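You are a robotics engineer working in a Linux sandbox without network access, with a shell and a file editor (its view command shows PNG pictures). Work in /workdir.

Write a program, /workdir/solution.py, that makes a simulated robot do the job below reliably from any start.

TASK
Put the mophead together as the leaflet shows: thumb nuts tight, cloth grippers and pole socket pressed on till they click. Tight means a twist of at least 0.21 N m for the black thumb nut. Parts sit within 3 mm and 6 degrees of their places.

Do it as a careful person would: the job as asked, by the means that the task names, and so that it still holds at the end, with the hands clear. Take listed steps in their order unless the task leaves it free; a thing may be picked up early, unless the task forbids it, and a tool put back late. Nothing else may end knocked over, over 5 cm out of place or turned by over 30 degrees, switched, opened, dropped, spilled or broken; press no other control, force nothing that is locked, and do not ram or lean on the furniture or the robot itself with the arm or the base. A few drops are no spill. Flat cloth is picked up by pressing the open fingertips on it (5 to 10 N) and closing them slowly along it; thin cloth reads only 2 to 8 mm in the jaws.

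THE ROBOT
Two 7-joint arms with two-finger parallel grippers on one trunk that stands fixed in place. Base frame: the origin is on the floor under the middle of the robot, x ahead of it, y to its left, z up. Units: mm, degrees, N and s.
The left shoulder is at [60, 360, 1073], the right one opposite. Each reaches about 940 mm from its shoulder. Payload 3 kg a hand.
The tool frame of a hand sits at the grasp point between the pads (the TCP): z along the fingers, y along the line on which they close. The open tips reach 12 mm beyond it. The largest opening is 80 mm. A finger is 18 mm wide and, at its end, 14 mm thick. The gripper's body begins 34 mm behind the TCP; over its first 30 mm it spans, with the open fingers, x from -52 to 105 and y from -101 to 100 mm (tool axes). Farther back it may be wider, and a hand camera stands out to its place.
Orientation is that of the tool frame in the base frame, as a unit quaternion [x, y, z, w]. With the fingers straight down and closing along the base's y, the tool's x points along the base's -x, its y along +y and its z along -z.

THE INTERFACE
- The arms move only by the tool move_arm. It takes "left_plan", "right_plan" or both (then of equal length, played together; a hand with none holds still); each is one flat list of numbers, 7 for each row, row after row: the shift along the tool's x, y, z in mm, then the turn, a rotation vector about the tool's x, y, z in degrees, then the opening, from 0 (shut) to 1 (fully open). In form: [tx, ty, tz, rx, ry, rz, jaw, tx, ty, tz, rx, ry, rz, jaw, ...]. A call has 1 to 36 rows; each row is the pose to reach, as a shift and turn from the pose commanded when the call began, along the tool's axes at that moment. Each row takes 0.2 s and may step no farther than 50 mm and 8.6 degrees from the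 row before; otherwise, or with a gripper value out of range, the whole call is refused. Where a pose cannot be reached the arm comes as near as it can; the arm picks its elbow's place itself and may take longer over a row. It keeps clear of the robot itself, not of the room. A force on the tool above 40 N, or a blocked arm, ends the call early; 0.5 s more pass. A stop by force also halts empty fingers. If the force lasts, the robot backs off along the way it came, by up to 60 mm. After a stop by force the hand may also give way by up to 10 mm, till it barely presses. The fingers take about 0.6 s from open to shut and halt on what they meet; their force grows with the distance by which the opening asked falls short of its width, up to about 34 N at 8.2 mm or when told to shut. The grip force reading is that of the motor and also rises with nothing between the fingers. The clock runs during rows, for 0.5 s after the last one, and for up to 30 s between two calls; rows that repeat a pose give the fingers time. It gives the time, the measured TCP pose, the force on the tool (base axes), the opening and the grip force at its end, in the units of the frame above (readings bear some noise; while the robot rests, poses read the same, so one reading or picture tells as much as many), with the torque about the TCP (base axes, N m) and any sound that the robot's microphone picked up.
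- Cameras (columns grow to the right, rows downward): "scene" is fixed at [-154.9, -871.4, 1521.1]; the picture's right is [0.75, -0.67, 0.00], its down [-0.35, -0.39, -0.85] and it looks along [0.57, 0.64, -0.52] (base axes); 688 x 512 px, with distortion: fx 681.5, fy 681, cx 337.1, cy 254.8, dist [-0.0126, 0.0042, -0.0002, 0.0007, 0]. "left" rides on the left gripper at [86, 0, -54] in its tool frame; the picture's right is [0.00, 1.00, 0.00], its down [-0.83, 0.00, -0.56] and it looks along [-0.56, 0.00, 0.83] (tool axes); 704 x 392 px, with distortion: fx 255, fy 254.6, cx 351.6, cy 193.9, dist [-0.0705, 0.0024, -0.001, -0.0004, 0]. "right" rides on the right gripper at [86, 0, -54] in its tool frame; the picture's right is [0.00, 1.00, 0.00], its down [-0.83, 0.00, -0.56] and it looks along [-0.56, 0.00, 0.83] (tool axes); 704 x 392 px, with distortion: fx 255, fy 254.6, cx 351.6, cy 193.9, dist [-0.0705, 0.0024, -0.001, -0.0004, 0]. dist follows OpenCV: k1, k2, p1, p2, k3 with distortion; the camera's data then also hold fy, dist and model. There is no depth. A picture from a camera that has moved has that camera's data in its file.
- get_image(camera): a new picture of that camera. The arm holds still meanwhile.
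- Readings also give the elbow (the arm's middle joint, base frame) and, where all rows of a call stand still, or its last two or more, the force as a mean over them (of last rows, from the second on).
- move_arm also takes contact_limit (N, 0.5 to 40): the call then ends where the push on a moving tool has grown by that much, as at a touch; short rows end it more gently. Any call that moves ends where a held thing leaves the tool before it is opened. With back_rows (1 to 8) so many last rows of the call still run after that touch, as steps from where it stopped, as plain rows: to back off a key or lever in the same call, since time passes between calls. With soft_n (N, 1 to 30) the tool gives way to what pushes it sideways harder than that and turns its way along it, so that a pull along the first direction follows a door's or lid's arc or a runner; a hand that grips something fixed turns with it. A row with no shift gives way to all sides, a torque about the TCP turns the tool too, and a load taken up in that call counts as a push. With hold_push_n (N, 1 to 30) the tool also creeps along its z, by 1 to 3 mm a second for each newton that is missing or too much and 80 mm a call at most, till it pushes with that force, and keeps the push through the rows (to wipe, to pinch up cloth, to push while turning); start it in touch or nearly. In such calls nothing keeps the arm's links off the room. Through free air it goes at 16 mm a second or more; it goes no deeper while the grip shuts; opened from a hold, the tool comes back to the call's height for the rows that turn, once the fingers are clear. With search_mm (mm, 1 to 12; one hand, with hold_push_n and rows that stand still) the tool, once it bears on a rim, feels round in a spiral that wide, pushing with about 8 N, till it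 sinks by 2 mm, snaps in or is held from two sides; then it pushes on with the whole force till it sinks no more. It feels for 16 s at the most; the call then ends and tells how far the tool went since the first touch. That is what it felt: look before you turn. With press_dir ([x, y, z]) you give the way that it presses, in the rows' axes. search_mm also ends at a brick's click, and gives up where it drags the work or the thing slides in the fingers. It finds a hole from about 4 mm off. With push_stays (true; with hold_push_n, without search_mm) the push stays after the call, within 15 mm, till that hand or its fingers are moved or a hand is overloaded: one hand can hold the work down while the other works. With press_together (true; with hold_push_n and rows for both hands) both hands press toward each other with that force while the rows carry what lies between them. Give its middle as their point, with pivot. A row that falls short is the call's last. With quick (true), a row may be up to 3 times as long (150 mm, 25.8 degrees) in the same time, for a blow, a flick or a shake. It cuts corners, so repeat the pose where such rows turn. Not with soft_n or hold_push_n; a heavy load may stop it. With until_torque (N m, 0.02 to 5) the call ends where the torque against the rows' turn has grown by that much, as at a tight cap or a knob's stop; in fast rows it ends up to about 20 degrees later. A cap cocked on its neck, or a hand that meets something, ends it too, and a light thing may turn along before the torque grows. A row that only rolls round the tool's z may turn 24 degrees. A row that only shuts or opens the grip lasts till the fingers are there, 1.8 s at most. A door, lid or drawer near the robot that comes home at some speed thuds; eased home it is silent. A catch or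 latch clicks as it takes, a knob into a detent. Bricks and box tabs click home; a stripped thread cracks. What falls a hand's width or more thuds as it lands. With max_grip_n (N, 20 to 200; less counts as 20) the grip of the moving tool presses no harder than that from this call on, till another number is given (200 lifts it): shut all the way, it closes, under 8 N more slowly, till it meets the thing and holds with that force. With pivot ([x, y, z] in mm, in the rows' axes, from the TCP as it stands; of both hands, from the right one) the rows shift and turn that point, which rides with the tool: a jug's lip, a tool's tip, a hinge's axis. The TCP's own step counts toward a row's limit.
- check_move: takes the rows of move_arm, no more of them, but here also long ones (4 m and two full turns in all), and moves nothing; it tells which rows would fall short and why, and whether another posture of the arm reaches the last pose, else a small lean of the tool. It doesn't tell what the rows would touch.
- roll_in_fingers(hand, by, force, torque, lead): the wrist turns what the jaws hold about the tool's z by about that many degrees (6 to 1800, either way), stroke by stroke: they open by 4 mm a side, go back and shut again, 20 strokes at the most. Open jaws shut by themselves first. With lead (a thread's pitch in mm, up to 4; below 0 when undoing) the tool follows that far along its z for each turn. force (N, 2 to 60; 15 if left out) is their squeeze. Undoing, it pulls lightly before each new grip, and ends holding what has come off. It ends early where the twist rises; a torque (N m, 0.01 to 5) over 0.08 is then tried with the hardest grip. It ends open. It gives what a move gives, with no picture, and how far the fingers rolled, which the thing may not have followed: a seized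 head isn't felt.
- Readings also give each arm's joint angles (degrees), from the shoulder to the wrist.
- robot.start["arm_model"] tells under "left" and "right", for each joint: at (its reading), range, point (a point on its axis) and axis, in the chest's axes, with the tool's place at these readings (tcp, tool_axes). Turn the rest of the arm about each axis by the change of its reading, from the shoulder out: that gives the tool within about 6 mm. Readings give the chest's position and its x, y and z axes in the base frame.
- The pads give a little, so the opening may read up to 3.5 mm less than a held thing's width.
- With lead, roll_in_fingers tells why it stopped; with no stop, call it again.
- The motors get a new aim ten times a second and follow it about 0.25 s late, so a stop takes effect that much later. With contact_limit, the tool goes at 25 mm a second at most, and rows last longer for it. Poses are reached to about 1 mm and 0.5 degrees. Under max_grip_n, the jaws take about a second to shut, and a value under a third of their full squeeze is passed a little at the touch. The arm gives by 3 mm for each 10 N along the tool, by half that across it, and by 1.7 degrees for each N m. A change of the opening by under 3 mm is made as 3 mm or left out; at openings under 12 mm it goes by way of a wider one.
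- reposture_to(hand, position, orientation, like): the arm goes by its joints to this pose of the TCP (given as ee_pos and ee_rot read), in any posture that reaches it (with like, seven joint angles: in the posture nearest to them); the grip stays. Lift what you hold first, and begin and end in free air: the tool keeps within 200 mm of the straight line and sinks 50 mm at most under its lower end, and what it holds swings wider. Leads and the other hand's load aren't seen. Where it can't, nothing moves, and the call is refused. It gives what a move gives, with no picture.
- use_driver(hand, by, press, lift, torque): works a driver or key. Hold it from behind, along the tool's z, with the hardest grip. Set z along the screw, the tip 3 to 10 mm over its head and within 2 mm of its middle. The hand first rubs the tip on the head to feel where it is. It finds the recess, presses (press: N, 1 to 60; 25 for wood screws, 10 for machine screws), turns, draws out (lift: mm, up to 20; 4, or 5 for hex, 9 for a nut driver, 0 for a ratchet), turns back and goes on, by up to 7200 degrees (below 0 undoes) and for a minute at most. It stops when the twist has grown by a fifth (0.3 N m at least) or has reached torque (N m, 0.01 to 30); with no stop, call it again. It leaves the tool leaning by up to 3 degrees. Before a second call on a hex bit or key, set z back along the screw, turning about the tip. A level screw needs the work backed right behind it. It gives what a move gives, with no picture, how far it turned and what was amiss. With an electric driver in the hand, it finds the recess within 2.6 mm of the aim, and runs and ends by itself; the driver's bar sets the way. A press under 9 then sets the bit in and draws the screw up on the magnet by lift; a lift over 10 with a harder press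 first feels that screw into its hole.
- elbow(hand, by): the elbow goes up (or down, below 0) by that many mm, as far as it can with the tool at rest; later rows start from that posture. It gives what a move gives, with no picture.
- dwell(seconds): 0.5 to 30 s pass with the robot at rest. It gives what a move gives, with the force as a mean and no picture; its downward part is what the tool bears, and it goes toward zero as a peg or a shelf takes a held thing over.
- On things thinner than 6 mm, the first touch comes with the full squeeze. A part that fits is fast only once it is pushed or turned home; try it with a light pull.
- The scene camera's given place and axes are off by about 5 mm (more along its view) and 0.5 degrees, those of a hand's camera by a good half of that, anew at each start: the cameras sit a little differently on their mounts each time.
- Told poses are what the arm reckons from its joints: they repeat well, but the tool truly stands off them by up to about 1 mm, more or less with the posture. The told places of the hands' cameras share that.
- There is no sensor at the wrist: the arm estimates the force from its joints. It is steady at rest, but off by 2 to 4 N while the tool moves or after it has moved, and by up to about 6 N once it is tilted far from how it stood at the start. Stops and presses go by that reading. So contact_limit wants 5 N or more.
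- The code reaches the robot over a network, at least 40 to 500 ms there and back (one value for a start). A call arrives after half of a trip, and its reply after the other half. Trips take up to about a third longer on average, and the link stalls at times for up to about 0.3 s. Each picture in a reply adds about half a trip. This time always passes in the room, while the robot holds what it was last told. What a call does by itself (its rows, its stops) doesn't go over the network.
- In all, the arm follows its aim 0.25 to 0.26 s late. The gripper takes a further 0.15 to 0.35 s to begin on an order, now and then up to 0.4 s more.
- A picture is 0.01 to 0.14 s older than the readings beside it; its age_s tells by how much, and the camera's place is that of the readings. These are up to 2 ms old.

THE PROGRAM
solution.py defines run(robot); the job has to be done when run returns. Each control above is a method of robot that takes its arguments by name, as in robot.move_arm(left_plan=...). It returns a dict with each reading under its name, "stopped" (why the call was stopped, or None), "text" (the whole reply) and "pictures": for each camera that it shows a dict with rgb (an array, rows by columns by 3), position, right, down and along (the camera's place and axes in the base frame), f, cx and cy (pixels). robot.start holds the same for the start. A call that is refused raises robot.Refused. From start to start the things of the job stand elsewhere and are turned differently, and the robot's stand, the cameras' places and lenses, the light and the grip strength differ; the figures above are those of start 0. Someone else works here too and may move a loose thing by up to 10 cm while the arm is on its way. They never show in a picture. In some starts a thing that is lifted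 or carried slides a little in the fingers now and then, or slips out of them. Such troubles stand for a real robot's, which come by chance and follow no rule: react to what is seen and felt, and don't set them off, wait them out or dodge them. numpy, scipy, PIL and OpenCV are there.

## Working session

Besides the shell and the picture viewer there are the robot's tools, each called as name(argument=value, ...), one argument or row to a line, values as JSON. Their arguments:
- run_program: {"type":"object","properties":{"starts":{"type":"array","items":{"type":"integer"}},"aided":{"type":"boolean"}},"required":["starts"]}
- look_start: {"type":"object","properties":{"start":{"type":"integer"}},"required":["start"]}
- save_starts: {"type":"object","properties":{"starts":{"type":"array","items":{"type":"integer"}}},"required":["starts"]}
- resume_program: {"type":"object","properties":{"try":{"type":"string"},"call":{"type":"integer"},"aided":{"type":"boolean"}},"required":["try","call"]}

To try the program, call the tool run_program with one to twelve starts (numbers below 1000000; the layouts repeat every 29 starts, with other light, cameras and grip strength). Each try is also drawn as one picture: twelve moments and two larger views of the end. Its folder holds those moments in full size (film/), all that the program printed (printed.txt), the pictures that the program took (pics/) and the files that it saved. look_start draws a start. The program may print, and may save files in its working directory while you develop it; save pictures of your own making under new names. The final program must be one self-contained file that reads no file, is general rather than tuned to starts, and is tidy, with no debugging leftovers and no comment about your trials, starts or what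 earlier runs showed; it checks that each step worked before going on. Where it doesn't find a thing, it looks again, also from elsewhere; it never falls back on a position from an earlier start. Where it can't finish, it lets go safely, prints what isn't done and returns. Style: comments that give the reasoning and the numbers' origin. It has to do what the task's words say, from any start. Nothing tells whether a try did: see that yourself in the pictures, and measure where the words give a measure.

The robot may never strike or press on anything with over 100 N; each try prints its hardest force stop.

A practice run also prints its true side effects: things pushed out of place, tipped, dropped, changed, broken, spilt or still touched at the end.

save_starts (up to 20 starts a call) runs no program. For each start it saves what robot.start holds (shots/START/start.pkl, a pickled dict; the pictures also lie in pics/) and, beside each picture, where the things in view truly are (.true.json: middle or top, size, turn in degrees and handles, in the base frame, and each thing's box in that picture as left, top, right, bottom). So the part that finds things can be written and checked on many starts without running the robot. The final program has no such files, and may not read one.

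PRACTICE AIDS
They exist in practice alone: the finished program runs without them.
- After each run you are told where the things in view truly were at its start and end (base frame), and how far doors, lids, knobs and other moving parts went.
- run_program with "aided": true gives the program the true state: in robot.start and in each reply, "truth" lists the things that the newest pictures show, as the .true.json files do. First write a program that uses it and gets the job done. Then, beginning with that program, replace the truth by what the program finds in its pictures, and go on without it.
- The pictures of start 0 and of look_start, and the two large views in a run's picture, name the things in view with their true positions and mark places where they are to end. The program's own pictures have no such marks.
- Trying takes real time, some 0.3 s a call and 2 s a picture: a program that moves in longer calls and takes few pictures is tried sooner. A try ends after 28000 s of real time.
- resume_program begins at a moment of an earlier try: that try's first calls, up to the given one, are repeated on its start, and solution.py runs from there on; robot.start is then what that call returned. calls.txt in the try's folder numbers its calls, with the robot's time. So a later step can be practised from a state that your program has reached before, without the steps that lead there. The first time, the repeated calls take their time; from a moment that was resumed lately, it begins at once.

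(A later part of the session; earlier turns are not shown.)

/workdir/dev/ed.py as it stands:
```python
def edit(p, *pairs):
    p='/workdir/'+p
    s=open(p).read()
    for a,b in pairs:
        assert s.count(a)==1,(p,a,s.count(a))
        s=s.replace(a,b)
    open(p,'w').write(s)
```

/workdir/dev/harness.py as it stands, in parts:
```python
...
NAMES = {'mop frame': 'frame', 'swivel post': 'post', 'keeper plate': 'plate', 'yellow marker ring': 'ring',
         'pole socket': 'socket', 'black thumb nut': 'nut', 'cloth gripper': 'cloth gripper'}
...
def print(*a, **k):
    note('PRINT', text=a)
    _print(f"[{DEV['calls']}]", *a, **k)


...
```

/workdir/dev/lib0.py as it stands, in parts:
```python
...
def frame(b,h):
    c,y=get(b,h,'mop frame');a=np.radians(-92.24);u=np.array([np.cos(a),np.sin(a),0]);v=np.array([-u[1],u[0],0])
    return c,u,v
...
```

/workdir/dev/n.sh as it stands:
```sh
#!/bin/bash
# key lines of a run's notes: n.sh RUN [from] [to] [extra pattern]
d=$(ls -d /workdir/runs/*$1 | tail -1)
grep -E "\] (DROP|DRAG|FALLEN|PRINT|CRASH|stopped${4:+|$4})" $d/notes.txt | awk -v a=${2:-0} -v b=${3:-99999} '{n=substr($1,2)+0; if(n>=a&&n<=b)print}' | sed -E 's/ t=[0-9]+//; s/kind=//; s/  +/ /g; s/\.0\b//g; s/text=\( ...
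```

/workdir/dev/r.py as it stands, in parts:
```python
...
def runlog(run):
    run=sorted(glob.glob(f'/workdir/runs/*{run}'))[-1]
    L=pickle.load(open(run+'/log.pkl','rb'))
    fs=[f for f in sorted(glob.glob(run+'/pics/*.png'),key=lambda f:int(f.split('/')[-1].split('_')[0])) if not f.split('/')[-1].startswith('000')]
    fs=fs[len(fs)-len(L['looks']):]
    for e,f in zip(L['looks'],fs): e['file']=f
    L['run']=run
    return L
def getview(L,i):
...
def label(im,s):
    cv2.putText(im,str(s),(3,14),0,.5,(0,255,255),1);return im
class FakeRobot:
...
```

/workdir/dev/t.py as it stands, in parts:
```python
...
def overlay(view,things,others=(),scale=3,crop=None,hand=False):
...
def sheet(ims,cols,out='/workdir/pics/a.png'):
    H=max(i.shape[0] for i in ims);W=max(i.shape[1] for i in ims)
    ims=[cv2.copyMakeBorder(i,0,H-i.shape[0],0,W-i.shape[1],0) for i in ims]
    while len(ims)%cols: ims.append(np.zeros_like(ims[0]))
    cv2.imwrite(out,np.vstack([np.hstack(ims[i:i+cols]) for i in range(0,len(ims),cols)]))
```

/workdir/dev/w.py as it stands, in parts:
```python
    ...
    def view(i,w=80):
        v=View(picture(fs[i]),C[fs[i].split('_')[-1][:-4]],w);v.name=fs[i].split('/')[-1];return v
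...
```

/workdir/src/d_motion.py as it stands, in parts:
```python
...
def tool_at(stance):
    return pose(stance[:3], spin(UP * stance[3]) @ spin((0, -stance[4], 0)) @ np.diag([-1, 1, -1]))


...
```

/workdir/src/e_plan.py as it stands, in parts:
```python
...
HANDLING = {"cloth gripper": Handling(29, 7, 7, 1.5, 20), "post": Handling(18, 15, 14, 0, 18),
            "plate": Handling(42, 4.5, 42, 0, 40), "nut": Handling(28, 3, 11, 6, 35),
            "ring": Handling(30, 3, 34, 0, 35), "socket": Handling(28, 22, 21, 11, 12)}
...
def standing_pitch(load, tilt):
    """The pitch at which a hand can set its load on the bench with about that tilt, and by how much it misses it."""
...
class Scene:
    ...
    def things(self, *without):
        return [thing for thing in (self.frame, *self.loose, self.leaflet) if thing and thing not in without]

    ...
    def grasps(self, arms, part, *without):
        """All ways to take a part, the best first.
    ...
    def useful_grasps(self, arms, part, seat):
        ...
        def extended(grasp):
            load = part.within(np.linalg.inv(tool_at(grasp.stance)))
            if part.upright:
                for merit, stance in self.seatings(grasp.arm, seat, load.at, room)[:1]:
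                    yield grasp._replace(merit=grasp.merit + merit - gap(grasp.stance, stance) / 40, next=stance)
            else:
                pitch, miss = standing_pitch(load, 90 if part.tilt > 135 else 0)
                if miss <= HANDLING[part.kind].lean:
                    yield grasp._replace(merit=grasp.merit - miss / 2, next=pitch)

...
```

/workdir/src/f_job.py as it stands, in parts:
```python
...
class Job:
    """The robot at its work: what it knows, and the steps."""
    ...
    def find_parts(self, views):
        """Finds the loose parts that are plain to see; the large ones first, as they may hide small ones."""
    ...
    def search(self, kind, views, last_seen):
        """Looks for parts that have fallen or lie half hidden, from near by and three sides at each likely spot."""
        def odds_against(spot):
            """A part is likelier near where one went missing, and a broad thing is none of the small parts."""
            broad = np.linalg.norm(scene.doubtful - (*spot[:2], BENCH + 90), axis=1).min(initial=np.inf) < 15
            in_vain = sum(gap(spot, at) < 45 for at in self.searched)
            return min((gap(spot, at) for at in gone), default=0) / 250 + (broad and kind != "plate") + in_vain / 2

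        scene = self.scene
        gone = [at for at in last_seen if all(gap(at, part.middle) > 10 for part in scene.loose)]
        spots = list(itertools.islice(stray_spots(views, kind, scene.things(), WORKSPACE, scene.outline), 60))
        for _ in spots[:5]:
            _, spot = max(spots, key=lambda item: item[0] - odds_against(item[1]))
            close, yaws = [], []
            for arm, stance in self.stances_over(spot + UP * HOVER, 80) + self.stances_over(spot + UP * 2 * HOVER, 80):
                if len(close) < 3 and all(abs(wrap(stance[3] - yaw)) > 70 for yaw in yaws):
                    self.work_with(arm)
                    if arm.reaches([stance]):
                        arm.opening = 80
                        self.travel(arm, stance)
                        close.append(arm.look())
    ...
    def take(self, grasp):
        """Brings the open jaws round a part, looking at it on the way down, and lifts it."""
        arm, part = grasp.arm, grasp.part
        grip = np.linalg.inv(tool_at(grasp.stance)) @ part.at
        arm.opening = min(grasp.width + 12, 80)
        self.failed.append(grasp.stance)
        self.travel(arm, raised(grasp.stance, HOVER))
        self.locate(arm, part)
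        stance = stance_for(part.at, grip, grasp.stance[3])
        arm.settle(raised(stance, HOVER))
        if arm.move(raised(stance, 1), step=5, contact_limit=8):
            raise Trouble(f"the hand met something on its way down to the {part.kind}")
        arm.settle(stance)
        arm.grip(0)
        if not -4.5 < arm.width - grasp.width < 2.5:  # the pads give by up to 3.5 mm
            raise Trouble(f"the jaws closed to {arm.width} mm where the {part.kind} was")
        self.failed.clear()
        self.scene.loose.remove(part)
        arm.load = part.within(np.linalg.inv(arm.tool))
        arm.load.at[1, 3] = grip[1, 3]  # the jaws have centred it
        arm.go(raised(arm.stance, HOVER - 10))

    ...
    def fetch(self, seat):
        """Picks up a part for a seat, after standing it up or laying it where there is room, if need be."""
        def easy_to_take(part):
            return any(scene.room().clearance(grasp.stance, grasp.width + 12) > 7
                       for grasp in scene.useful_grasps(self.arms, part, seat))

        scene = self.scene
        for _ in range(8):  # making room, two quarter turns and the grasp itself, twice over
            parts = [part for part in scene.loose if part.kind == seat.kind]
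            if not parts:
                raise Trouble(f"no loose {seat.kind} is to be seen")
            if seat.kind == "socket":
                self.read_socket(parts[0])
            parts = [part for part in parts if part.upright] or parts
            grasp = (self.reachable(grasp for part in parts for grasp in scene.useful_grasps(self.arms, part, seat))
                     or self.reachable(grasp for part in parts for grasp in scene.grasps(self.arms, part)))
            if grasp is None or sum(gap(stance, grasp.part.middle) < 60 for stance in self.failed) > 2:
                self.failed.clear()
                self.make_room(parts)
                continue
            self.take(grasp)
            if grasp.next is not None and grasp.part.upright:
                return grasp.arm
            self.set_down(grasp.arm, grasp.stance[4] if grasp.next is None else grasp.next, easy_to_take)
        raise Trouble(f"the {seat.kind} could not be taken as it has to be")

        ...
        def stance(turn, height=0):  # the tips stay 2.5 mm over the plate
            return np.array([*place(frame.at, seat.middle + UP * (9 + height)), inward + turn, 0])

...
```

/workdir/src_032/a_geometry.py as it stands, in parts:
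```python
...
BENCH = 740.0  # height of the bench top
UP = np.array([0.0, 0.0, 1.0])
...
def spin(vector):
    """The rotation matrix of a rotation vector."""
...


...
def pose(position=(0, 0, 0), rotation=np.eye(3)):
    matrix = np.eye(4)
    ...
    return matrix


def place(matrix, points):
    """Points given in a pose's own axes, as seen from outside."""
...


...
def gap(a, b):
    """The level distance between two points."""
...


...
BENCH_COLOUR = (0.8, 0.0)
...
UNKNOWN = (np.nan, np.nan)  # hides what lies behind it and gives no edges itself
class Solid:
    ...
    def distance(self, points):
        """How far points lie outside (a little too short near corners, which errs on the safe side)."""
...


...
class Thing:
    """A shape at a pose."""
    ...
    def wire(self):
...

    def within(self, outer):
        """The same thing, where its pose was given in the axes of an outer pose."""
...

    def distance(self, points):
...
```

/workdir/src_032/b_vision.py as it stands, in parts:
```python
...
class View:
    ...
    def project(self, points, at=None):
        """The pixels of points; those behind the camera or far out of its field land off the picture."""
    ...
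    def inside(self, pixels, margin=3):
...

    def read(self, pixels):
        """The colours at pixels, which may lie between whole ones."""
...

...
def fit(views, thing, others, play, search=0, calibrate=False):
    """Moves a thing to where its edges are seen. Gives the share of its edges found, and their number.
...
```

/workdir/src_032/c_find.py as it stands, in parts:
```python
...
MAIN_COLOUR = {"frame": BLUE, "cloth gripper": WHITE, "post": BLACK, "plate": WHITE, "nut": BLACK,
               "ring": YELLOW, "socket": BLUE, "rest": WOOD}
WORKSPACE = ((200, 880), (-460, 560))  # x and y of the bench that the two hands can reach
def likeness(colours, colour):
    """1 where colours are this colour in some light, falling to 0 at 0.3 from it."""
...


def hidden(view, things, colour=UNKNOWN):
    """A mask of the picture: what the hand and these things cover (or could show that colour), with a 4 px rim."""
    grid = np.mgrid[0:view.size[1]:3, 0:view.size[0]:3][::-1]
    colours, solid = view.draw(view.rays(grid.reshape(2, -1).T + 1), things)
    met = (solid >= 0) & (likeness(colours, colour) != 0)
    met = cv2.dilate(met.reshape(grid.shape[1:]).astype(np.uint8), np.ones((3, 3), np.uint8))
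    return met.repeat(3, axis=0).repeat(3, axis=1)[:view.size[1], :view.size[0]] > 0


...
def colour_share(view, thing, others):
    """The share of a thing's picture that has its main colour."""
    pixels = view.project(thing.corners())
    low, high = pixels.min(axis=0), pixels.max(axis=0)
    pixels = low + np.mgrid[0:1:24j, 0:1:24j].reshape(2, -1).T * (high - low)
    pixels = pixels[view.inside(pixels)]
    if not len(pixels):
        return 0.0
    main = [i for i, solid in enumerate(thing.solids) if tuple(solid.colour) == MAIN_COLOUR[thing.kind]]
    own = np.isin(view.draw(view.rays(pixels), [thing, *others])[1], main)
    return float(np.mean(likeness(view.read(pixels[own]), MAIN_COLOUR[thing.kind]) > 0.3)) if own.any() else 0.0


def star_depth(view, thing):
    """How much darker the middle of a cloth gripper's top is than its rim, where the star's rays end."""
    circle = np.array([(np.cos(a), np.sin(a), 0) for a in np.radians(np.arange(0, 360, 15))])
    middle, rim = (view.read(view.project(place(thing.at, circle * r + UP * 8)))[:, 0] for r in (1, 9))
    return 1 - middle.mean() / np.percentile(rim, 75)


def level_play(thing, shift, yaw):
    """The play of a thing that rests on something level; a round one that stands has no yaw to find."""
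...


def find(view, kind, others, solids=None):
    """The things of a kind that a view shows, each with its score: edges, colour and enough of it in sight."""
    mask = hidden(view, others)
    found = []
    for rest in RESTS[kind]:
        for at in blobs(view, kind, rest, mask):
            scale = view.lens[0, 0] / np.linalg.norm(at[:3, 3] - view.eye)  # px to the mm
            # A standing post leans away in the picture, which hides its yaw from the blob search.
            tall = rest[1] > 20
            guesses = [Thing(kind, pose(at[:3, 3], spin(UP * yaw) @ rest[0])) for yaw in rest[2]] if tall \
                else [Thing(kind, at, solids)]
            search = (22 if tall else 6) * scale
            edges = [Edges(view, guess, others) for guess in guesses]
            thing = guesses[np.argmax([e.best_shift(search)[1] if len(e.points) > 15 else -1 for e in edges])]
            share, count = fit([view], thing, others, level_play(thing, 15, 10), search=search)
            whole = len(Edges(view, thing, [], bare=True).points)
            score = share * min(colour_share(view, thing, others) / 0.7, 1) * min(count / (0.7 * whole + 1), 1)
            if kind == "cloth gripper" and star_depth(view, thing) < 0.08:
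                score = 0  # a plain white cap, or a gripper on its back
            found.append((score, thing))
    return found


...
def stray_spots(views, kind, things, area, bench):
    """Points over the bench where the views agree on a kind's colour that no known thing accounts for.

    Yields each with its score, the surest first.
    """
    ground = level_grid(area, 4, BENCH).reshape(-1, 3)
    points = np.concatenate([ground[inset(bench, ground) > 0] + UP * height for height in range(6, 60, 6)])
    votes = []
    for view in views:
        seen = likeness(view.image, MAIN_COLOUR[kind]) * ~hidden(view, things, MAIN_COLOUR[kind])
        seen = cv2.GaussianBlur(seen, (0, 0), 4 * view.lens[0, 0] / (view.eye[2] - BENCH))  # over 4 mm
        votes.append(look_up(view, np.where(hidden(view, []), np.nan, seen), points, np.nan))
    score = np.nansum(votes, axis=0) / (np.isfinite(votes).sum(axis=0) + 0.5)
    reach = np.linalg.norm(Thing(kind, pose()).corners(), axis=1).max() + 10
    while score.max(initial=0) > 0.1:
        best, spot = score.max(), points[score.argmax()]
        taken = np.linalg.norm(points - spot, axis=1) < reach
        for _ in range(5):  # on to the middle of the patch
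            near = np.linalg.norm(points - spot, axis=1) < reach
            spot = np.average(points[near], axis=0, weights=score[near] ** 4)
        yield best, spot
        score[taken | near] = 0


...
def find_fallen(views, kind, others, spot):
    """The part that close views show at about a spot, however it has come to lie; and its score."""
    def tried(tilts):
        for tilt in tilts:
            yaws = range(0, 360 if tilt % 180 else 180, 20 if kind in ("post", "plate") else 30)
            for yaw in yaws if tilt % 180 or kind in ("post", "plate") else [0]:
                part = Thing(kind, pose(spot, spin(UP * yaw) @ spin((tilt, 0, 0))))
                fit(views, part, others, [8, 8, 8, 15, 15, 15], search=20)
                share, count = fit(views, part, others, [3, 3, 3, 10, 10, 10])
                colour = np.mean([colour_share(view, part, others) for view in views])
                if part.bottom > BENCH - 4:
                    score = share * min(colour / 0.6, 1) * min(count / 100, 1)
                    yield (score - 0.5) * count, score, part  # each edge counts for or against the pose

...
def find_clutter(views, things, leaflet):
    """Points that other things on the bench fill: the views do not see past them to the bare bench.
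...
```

```bash
cd /workdir; cp -r src src_034; python - <<'EOF'
exec(open('/workdir/dev/ed.py').read())
edit('src/c_find.py',
('''def hidden(view, things, colour=UNKNOWN):
''','''def has_colour(colours, kind):
    """How like a kind's main colour these are; 0 where they are more like the bench, which is nearly white."""
    like = likeness(colours, MAIN_COLOUR[kind])
    return like * (like > likeness(colours, BENCH_COLOUR))


def hidden(view, things, colour=UNKNOWN):
'''),
('''np.mean(likeness(view.read(pixels[own]), MAIN_COLOUR[thing.kind]) > 0.3)''','''np.mean(has_colour(view.read(pixels[own]), thing.kind) > 0.3)'''),
('''seen = likeness(view.image, MAIN_COLOUR[kind]) * ~hidden(view, things, MAIN_COLOUR[kind])''','''seen = has_colour(view.image, kind) * ~hidden(view, things, MAIN_COLOUR[kind])'''),
('''def star_depth(view, thing):
    """How much darker the middle of a cloth gripper's top is than its rim, where the star's rays end."""
    circle = np.array([(np.cos(a), np.sin(a), 0) for a in np.radians(np.arange(0, 360, 15))])
    middle, rim = (view.read(view.project(place(thing.at, circle * r + UP * 8)))[:, 0] for r in (1, 9))
    return 1 - middle.mean() / np.percentile(rim, 75)
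''','''def lacks_mark(view, thing):
    """Whether the dark star is missing from a cloth gripper's top, or the brass from a nut's.

    Then it lies on its back, or is some other thing's cap.
    """
    def colours(radius):
        circle = [(radius * np.cos(a), radius * np.sin(a), 0) for a in np.radians(np.arange(0, 360, 15))]
        return view.read(view.project(place(thing.at, circle) + UP * (thing.top - thing.middle[2])))

    if thing.kind == "nut":  # from the best side the brass is at least 0.55 less blue than the rim; a back, up to 0.25
        return colours(10)[:, 1].mean() - colours(3.5)[:, 1].mean() < 0.35
    return thing.kind == "cloth gripper" and colours(1)[:, 0].mean() > 0.92 * np.percentile(colours(9)[:, 0], 75)
'''),
('''            if kind == "cloth gripper" and star_depth(view, thing) < 0.08:
                score = 0  # a plain white cap, or a gripper on its back
            found.append((score, thing))
''','''            if not lacks_mark(view, thing):
                found.append((score, thing))
'''),
('''                if part.bottom > BENCH - 4:
''','''                wire = part.wire()
                borne = part.bottom < BENCH + 16 or any(thing.distance(wire).min() < 5 for thing in others)
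                if part.bottom > BENCH - 4 and borne:  # by the bench, the plate's rest or a known thing
'''))
edit('src/f_job.py',
('''        def odds_against(spot):
            """A part is likelier near where one went missing, and a broad thing is none of the small parts."""
            broad = np.linalg.norm(scene.doubtful - (*spot[:2], BENCH + 90), axis=1).min(initial=np.inf) < 15
            in_vain = sum(gap(spot, at) < 45 for at in self.searched)
            return min((gap(spot, at) for at in gone), default=0) / 250 + (broad and kind != "plate") + in_vain / 2
''','''        def odds(score, spot):
            """A part is likelier near where one went missing, and a broad thing is none of the small parts."""
            broad = np.linalg.norm(scene.doubtful - (*spot[:2], BENCH + 90), axis=1).min(initial=np.inf) < 15
            doubts = sum(gap(spot, at) < 45 for at in self.searched) + (broad and kind != "plate")
            return score * 0.2 ** doubts * 0.5 ** (min((gap(spot, at) for at in gone), default=0) / 120)
'''),
('''key=lambda item: item[0] - odds_against(item[1]))''','''key=lambda item: odds(*item))'''),
('''            parts = [part for part in parts if part.upright] or parts
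''','''            in_the_way = [part for part in parts if scene.frame.distance(part.wire()).min() < 2]
            parts = in_the_way or [part for part in parts if part.upright] or parts
'''))
EOF
grep -n "searched" src/f_job.py; cat > /tmp/w22.py <<'EOF'
exec(open('/workdir/dev/r.py').read())
job=Job(FakeRobot(0));sc=job.scene
L=runlog('034_start2016');v=getview(L,212)
sc.frame=v.things[0];sc.leaflet=v.things[-1]
for kind,h in (('nut',6),('cloth gripper',7.7)):
  for tilt,z in ((180,h),(90,14.4)):
    part=Thing(kind,pose((420,180,740+z),spin((tilt,0,0))))
    sc.loose=[part];seen=set()
    for g in sc.grasps(job.arms,part):
        load=part.within(np.linalg.inv(tool_at(g.stance)))
        p,m=standing_pitch(load,90 if part.tilt>135 else 0)
        k=(g.stance[4],p,round(m),round(g.width))
        if k not in seen and m<40: seen.add(k);print(kind,tilt,k,round(g.merit))
EOF
python /tmp/w22.py
```

```text
25:        self.searched = []  # the spots where a lost part has been looked for in vain
171:            doubts = sum(gap(spot, at) < 45 for at in self.searched) + (broad and kind != "plate")
188:            self.searched.append(spot)
194:                    self.searched.clear()
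nut 180 (np.float64(15.0), -50, 25, 28) 9
nut 180 (np.float64(-30.0), 30, 30, 28) 3
nut 180 (np.float64(-40.0), 30, 20, 28) -1
nut 180 (np.float64(-45.0), 30, 15, 28) -5
nut 180 (np.float64(-50.0), 30, 10, 28) -13
nut 90 (np.float64(0.0), -50, 40, 28) 14
nut 90 (np.float64(15.0), -45, 30, 28) 5
nut 90 (np.float64(-30.0), 30, 30, 28) 3
nut 90 (np.float64(-40.0), 30, 20, 28) -1
nut 90 (np.float64(-45.0), 25, 20, 28) -7
nut 90 (np.float64(-50.0), 25, 15, 28) -15
cloth gripper 180 (np.float64(15.0), -50, 25, 29) 9
cloth gripper 180 (np.float64(-30.0), 30, 30, 29) 3
cloth gripper 180 (np.float64(-40.0), 30, 20, 29) -1
cloth gripper 180 (np.float64(-45.0), 30, 15, 29) -5
cloth gripper 180 (np.float64(-50.0), 30, 10, 29) -13
cloth gripper 90 (np.float64(0.0), -50, 40, 29) 14
cloth gripper 90 (np.float64(15.0), -50, 25, 29) 6
cloth gripper 90 (np.float64(-30.0), 30, 30, 29) 3
cloth gripper 90 (np.float64(-40.0), 30, 20, 29) -4
cloth gripper 90 (np.float64(-45.0), 30, 15, 29) -10
cloth gripper 90 (np.float64(-50.0), 30, 10, 29) -17
```

```bash
cd /workdir; python - <<'EOF'
exec(open('/workdir/dev/ed.py').read())
edit('src/f_job.py',
('''                    self.searched.clear()
''',''),
('''        self.failed.clear()
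        self.scene.loose.remove(part)
''','''        self.failed, self.searched = [], []
        self.scene.loose.remove(part)
'''),
('''the spots where a lost part has been looked for in vain''','''the spots where a lost part has been looked for since then'''))
edit('src/e_plan.py',
('''                pitch, miss = standing_pitch(load, 90 if part.tilt > 135 else 0)
                if miss <= HANDLING[part.kind].lean:
''','''                # On its edge, a nut topples at a lean of 20 degrees.
                tilt, lean = (90, 17) if part.tilt > 135 else (0, HANDLING[part.kind].lean)
                pitch, miss = standing_pitch(load, tilt)
                if miss <= lean:
'''))
EOF
cat > /tmp/w23.py <<'EOF'
# first surveys of many runs: are all parts still found from far, and with what margin
exec(open('/workdir/dev/r.py').read())
import sys
runs=sorted(glob.glob('/workdir/runs/02[56]_*')+glob.glob('/workdir/runs/03[24]_*'))[int(sys.argv[1])::2]
_find=find
for run in runs:
    L=runlog(run.split('/')[-1]);V=[getview(L,i) for i in range(6)]
    job=Job(FakeRobot(0));sc=job.scene
    fr=[f for f in L['fits'] if f['by']=='calibrate'][1];sc.frame=Thing('frame',fr['at'].copy())
    sc.leaflet=getview(L,14).things[-1]
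    hits=[]
    def find(*a,**k):
        r=_find(*a,**k);hits.extend((s,t.kind,t.middle.copy()) for s,t in r);return r
    job.find_parts(V)
    best=[(max(s for s,k,m in hits if k==p.kind and gap(m,p.middle)<8),p.kind) for p in sc.loose]
    false=max([(s,k) for s,k,m in hits if all(gap(m,p.middle)>12 for p in sc.loose if p.kind==k)],default=(0,''))
    print(run[-13:],len(sc.loose),'worst',[(round(s,2),k[:5]) for s,k in sorted(best)[:2]],'false',round(false[0],2),false[1],flush=True)
EOF
(timeout 570 python /tmp/w23.py 0 > /tmp/o0 2>&1 &  timeout 570 python /tmp/w23.py 1 > /tmp/o1 2>&1; wait); cat /tmp/o0 /tmp/o1 | sed 's/np.float64//g'
```

```text
ns/025_start1 7 worst [(0.86, 'nut'), (0.91, 'cloth')] false 1.0 nut
s/025_start14 10 worst [(0.92, 'nut'), (0.93, 'cloth')] false 0.42 socket
s/025_start18 10 worst [(0.96, 'cloth'), (0.96, 'cloth')] false 0.48 socket
ns/026_start0 10 worst [(0.92, 'cloth'), (0.95, 'cloth')] false 0.46 socket
s/026_start10 10 worst [(0.92, 'cloth'), (0.97, 'cloth')] false 0.45 socket
s/026_start16 10 worst [(0.95, 'cloth'), (0.96, 'socke')] false 0.64 post
s/026_start19 10 worst [(0.92, 'cloth'), (0.96, 'cloth')] false 0.54 post
s/026_start21 10 worst [(0.92, 'cloth'), (0.92, 'nut')] false 0.38 plate
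ns/026_start8 8 worst [(0.97, 'cloth'), (0.99, 'socke')] false 0.66 nut
032_start2003 10 worst [(0.92, 'socke'), (0.92, 'cloth')] false 0.51 post
032_start2026 10 worst [(0.95, 'ring'), (0.97, 'socke')] false 0.45 socket
034_start2001 10 worst [(0.92, 'ring'), (0.92, 'cloth')] false 0.42 post
034_start2012 10 worst [(0.84, 'cloth'), (0.96, 'cloth')] false 0.42 post
034_start2024 10 worst [(0.9, 'nut'), (0.91, 'cloth')] false 0.52 post
s/025_start13 10 worst [(0.92, 'cloth'), (0.93, 'socke')] false 0.43 ring
s/025_start15 10 worst [(0.91, 'cloth'), (0.94, 'cloth')] false 0.44 socket
ns/025_start2 10 worst [(0.94, 'nut'), (0.94, 'socke')] false 0.51 post
ns/026_start1 10 worst [(0.85, 'nut'), (0.92, 'cloth')] false 0.43 ring
s/026_start12 10 worst [(0.97, 'cloth'), (1.0, 'ring')] false 0.42 post
s/026_start17 10 worst [(0.94, 'cloth'), (0.94, 'cloth')] false 0.43 post
s/026_start20 10 worst [(0.96, 'socke'), (0.97, 'ring')] false 0.45 socket
s/026_start22 10 worst [(0.92, 'nut'), (0.95, 'socke')] false 0.4 post
ns/026_start9 10 worst [(0.96, 'socke'), (0.98, 'post')] false 0.41 post
032_start2024 10 worst [(0.89, 'nut'), (0.91, 'cloth')] false 0.52 post
032_start2028 10 worst [(0.9, 'cloth'), (0.97, 'socke')] false 0.44 post
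034_start2008 10 worst [(0.92, 'cloth'), (0.93, 'nut')] false 0.43 post
034_start2016 10 worst [(0.92, 'socke'), (0.92, 'cloth')] false 0.47 socket
034_start2026 10 worst [(0.95, 'socke'), (0.97, 'ring')] false 0.45 socket
```

```bash
cd /workdir; head -20 runs/026_start8/notes.txt | cut -c1-170; dev/n.sh 026_start8 0 120 | head; cat > /tmp/w24.py <<'EOF'
exec(open('/workdir/dev/r.py').read())
_find=find
for run in ['026_start8','025_start1']:
    L=runlog(run);V=[getview(L,i) for i in range(6)]
    print([e['by'][-1] for e in L['looks'][:16]])
    job=Job(FakeRobot(0));sc=job.scene
    fr=[f for f in L['fits'] if f['by']=='calibrate'][1];sc.frame=Thing('frame',fr['at'].copy())
    sc.leaflet=getview(L,14).things[-1]
    hits=[]
    def find(*a,**k):
        r=_find(*a,**k);hits.extend((s,t.kind,t.middle.copy()) for s,t in r);return r
    job.find_parts(V)
    T={(t['name'],tuple(t['centre'])) for e in L['looks'][:6] for t in e['truth'] if t['name'] in NAMES}
    for n,c in T:
        if all(gap(c,p.middle)>8 for p in sc.loose): print(run,n,c,[round(s,2) for s,k,m in hits if gap(m,c)<10 and k==NAMES[n]])
    sheet([label(overlay(v,[],scale=1),i) for i,v in enumerate(V)],2,f'/workdir/pics/{"a" if "8" in run else "b"}.png')
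EOF
python /tmp/w24.py
```

```text
[21 t=35] calibrate kind=frame look=9 share=0.95 n=4167 at=[575.  -51.9 740. ] moved=[3.5 3.4 0. ] err=[-0.  -0.9  0. ]
[30 t=51] calibrate kind=frame look=13 share=0.95 n=3692 at=[576.  -51.5 740. ] moved=[1.  0.4 0. ] err=[ 1.  -0.5  0. ]
[30 t=51] find_parts kind=post look=5 share=0.97 n=349 at=[541.  244.1 768. ] moved=[0.3 0.  0. ] err=[-0.  -0.9  0. ]
[30 t=51] find_parts kind=plate look=5 share=0.90 n=347 at=[391.3  47.5 756. ] moved=[ 0.4 -0.3  0. ] err=[-0.7 -0.5  0. ]
[30 t=51] find_parts kind=socket look=5 share=0.78 n=147 at=[ 427. -110.  754.] moved=[-0.8 -0.2  0. ] err=[ 0. -1.  0.]
[30 t=51] find_parts kind=cloth gripper look=5 share=0.89 n=66 at=[ 424.4 -199.   748. ] moved=[ 1.9 -0.4  0. ] err=[ 0.4 -1.   0. ]
[30 t=51] find_parts kind=cloth gripper look=5 share=0.89 n=65 at=[ 346.9 -238.9  748. ] moved=[ 1.6 -1.3  0. ] err=[-0.1 -0.9  0. ]
[30 t=51] find_parts kind=cloth gripper look=5 share=0.96 n=179 at=[569.1 152.  748. ] moved=[0.1 0.3 0. ] err=[ 0.1 -1.   0. ]
[30 t=51] find_parts kind=cloth gripper look=5 share=0.92 n=76 at=[312.9  49.4 748. ] moved=[ 0.4 -0.1  0. ] err=[-0.1 -0.6  0. ]
[30 t=51] find_parts kind=ring look=5 share=0.89 n=221 at=[ 542.3 -232.4  746. ] moved=[-0.4 -0.1  0. ] err=[ 0.3 -1.4  0. ]
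[30 t=51] find_parts kind=nut look=5 share=0.92 n=81 at=[315.3 156.7 746. ] moved=[0.5 0.1 0. ] err=[ 0.3 -0.3  0. ]
[30 t=51] find_parts kind=nut look=5 share=1.00 n=93 at=[395.7 194.5 746. ] moved=[ 0.2 -0.6  0. ] err=[-0.3 -0.5  0. ]
[31 t=51] PLAN kind=cloth gripper tilt=0.00 hand=right grasp=[ 424.4 -199.   760.    75.     0. ] width=29 next=[ 576.4 -157.7  768.    76.1    0. ] clearance=27.07
[33 t=73] locate kind=cloth gripper look=14 share=0.97 n=70 at=[ 424.1 -199.4  748. ] moved=[-0.3 -0.3  0. ] err=[ 0.1 -1.4  0. ]
[37 t=80] PRINT text=('Looking again: the jaws closed to 0.0 mm where the cloth gripper was.',)
[51 t=104] find_parts kind=post look=20 share=0.97 n=349 at=[540.9 244.  768. ] moved=[-1.  -0.6  0. ] err=[-0.1 -1.   0. ]
[51 t=104] find_parts kind=plate look=20 share=0.94 n=346 at=[391.5  47.2 756. ] moved=[1.1 0.1 0. ] err=[-0.5 -0.8  0. ]
[51 t=104] find_parts kind=socket look=20 share=0.81 n=147 at=[ 427.  -110.3  754. ] moved=[-0.8 -0.2  0. ] err=[-0.  -1.3  0. ]
[51 t=104] find_parts kind=cloth gripper look=20 share=0.95 n=66 at=[ 347.1 -239.1  748. ] moved=[ 1.7 -0.3  0. ] err=[ 0.1 -1.1  0. ]
[51 t=104] find_parts kind=cloth gripper look=20 share=0.97 n=66 at=[ 355.3 -169.6  748. ] moved=[-0.2  0.   0. ] err=[ 0.3 -0.6  0. ]
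[37] PRINT the jaws closed to 0 mm where the cloth gripper was.',)
[63] FALLEN ring looks=[21, 22, 23] spot=[ 540.6 -234.4 752.3] score=0.84 at=[ 542. -231.8 746. ] tilt=0.00 true=([542, -231, 746], 0)
[81] touch by=['mount', 'put', 'lower'] hand=right z=757.10 force=[-1.4, -0.1, 1.3] stopped=True w=28.30 went=[]
[89] touch by=['press_home', 'touch_down', 'lower'] hand=right z=777.70 force=[-0.7, 0.1, 1.2] stopped=True w=0.00 went=[]
[90] touch by=['mount', 'press_home', 'push'] hand=right z=776.40 force=[-3.4, 0.3, 2.6] stopped=True w=0.00 went=[]
[110] touch by=['mount', 'put', 'lower'] hand=right z=756.20 force=[-1.1, -0.5, -1.4] stopped=True w=28.60 went=[]
['survey', 'survey', 'survey', 'survey', 'survey', 'survey', 'calibrate', 'calibrate', 'calibrate', 'calibrate', 'calibrate', 'calibrate', 'calibrate', 'calibrate', 'locate', 'survey']
026_start8 black thumb nut (396.0, 195.0, 746.0) [0.5, 0.62]
026_start8 black thumb nut (315.0, 157.0, 746.0) [0.66, 0.66]
026_start8 mop frame (575.0, -51.0, 764.0) []
['survey', 'survey', 'survey', 'survey', 'survey', 'survey', 'calibrate', 'calibrate', 'calibrate', 'calibrate', 'calibrate', 'calibrate', 'calibrate', 'calibrate', 'search', 'search']
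025_start1 cloth gripper (293.0, -126.0, 748.0) [0.92, 0.86]
025_start1 mop frame (483.0, 62.0, 764.0) []
025_start1 black thumb nut (359.0, -28.0, 746.0) [1.0, 0.92, 0.53]
025_start1 cloth gripper (580.0, -28.0, 748.0) [0.95, 0.95, 0.93, 0.94]
```

```bash
cd /workdir; cat > /tmp/w25.py <<'EOF'
exec(open('/workdir/dev/r.py').read())
L=runlog('026_start8');V=[getview(L,i) for i in range(6)]
O=[getview(L,14).things[0]]
for c in [(396,194.5,746),(315,157,746)]:
    for i,v in enumerate(V):
        th=Thing('nut',pose(c))
        if not v.inside(v.project(th.middle),10): continue
        sh,n=fit([v],th,O,level_play(th,5,5),search=5)
        circle = np.array([(np.cos(a), np.sin(a), 0) for a in np.radians(np.arange(0, 360, 15))])
        r=lambda q:v.read(v.project(th.middle+UP*6+circle*q)).mean(0)
        a=colour_share(v,th,O);_h=has_colour;has_colour=lambda c,k:likeness(c,MAIN_COLOUR[k]);b=colour_share(v,th,O);has_colour=_h
        print(c,i,round(sh,2),n,'col new',round(a,2),'old',round(b,2),lacks_mark(v,th),r(3.5),r(10))
print()
L=runlog('025_start1');V=[getview(L,i) for i in range(6)];O=[getview(L,14).things[0]]
for k,c in [('cloth gripper',(293,-126,748)),('nut',(359,-28,746)),('cloth gripper',(580,-28,748))]:
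    th=Thing(k,pose(c));sh,n=fit(V,th,O,level_play(th,4,4));fr=Thing(k,th.at);fit(V,fr,O,[4,4,4,10,10,10])
    print(k,sh,n,fr.tilt,fr.middle-th.middle)
print([e['tool'][:3,3].round() for e in L['looks'][:6]])
EOF
python /tmp/w25.py
```

```text
(396, 194.5, 746) 0 1.0 35 col new 0.35 old 0.58 False [ 0.63 -1.05] [0.4  0.13]
(396, 194.5, 746) 1 1.0 23 col new 0.35 old 0.54 False [ 0.92 -1.07] [0.46 0.1 ]
(396, 194.5, 746) 3 1.0 23 col new 0.42 old 0.59 True [ 0.4  -0.36] [ 0.42 -0.06]
(315, 157, 746) 0 1.0 33 col new 0.46 old 0.7 False [ 0.67 -1.15] [0.41 0.15]
(315, 157, 746) 1 1.0 24 col new 0.46 old 0.66 False [ 0.8  -1.16] [0.45 0.06]
(315, 157, 746) 3 0.73 24 col new 0.54 old 0.79 True [ 0.42 -0.24] [0.37 0.02]

cloth gripper 0.527353976953212 76 4.820773654759685 [-0.67 -0.2  -0.29]
nut 0.5072386510141417 77 2.9617756088652687 [-0.02 -0.21  0.41]
cloth gripper 0.5298095402478115 107 1.8275216920437014 [ 0.08 -0.26 -0.19]
[array([440., 219., 967.]), array([ 440., -180.,  968.]), array([620., 430., 979.]), array([640., 380., 980.]), array([655., 200., 992.]), array([ 655., -181.,  992.])]
```

View /workdir/pics/a.png

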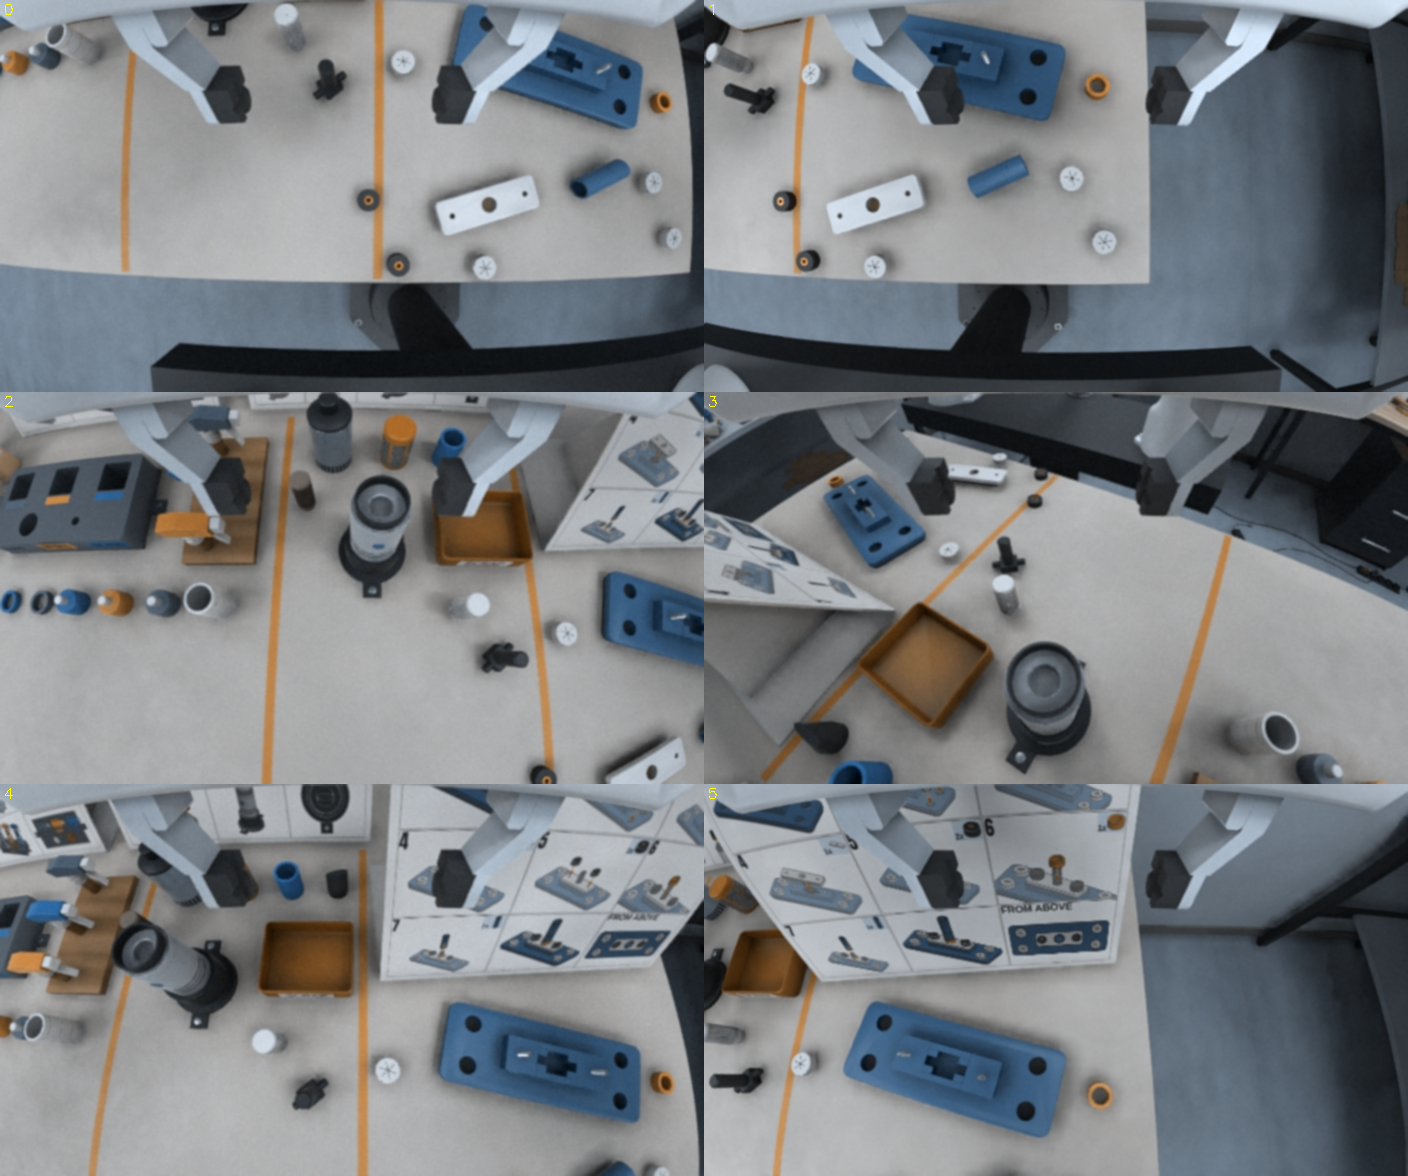

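```bash
cd /workdir; python - <<'EOF'
exec(open('/workdir/dev/ed.py').read())
edit('src/c_find.py',('''likeness(colours, BENCH_COLOUR))''','''likeness(colours, (1.0, 0.0)))'''),
('''more like the bench, which is nearly white''','''more like the lit bench, which is nearly white'''))
EOF
(timeout 570 python /tmp/w23.py 0 > /tmp/o0 2>&1 &  timeout 570 python /tmp/w23.py 1 > /tmp/o1 2>&1; wait); cat /tmp/o0 /tmp/o1 | sed 's/np.float64//g' | awk '{print}' | grep -E "\(0\.[0-8]|start8| [0-9] worst"
```

```text
ns/025_start1 7 worst [(0.91, 'cloth'), (0.98, 'nut')] false 1.0 nut
ns/026_start8 9 worst [(0.89, 'nut'), (0.97, 'cloth')] false 0.64 nut
034_start2012 10 worst [(0.84, 'cloth'), (0.96, 'cloth')] false 0.42 post
```

```bash
cd /workdir; cat > /tmp/w26.py <<'EOF'
# replay find_fallen and the spot ranking with the new code
exec(open('/workdir/dev/r.py').read())
L=runlog('034_start2012')
for f in L['fallen'][:3]+L['fallen'][-1:]:
    V=[getview(L,i) for i in f['looks']]
    s,p=find_fallen(V,f['kind'],[t for t in V[-1].things],f['spot']);print(round(f['score'],2),'->',round(s,2),p and p.middle)
V=[getview(L,i) for i in range(29,35)];T=getview(L,35).things
_,_,outline=find_clutter(V,T[:-1],T[-1])
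for s,spot in itertools.islice(stray_spots(V,'cloth gripper',T,WORKSPACE,outline),12): print(round(s,2),spot,round(s*.5**(gap(spot,(480,30))/120),3))
EOF
python /tmp/w26.py
```

```text
0.59 -> 0.0 [525.37  64.24 768.62]
0.69 -> 0.0 [462.23   8.08 765.4 ]
0.59 -> 0.0 [523.74  59.92 769.41]
0.56 -> 0 None
0.83 [680.89 358.15 777.41] 0.09
0.77 [599.27 239.25 789.67] 0.192
0.74 [670.12 333.34 787.82] 0.094
0.68 [300.86 117.58 757.33] 0.213
0.67 [658.   362.87 791.35] 0.076
0.54 [675.13 352.4  749.9 ] 0.061
0.49 [710.04 353.59 784.82] 0.05
0.49 [303.46  80.49 784.15] 0.17
0.47 [307.82 131.26 788.41] 0.15
0.43 [709.15 354.51 750.77] 0.043
0.39 [741.72 423.59 755.96] 0.025
0.38 [603.16 540.68 789.04] 0.018
```

```bash
cd /workdir; python - <<'EOF'
exec(open('/workdir/dev/ed.py').read())
edit('src/c_find.py',('''    return like * (like > likeness(colours, (1.0, 0.0)))''','''    return like * ((like > likeness(colours, (1.0, 0.0))) | (colours[..., 0] < 0.55))'''))
EOF
sed -i 's/^runs=.*/runs=sorted(glob.glob("\/workdir\/runs\/026_start8")+glob.glob("\/workdir\/runs\/034_start2012"))[int(sys.argv[1])::2]/' /tmp/w23.py; python /tmp/w23.py 0 & python /tmp/w23.py 1; wait; python /tmp/w26.py | head -8; ./build.sh; cat dev/rim.py >> solution.py; echo "SEED = 1; TRIES = 8" >> solution.py; awk 'length>120' src/*.py
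```

```text
ns/026_start8 10 worst [(0.78, 'nut'), (0.97, 'cloth')] false 0.47 post
034_start2012 10 worst [(0.84, 'cloth'), (0.96, 'cloth')] false 0.42 post
0.59 -> 0.0 [525.37  64.24 768.62]
0.69 -> 0.0 [462.23   8.08 765.4 ]
0.59 -> 0.0 [523.74  59.92 769.41]
0.56 -> 0 None
0.83 [681.12 358.16 777.35] 0.09
0.77 [599.49 238.84 788.62] 0.192
0.74 [670.49 333.13 787.68] 0.094
0.68 [300.88 117.49 757.36] 0.214
```

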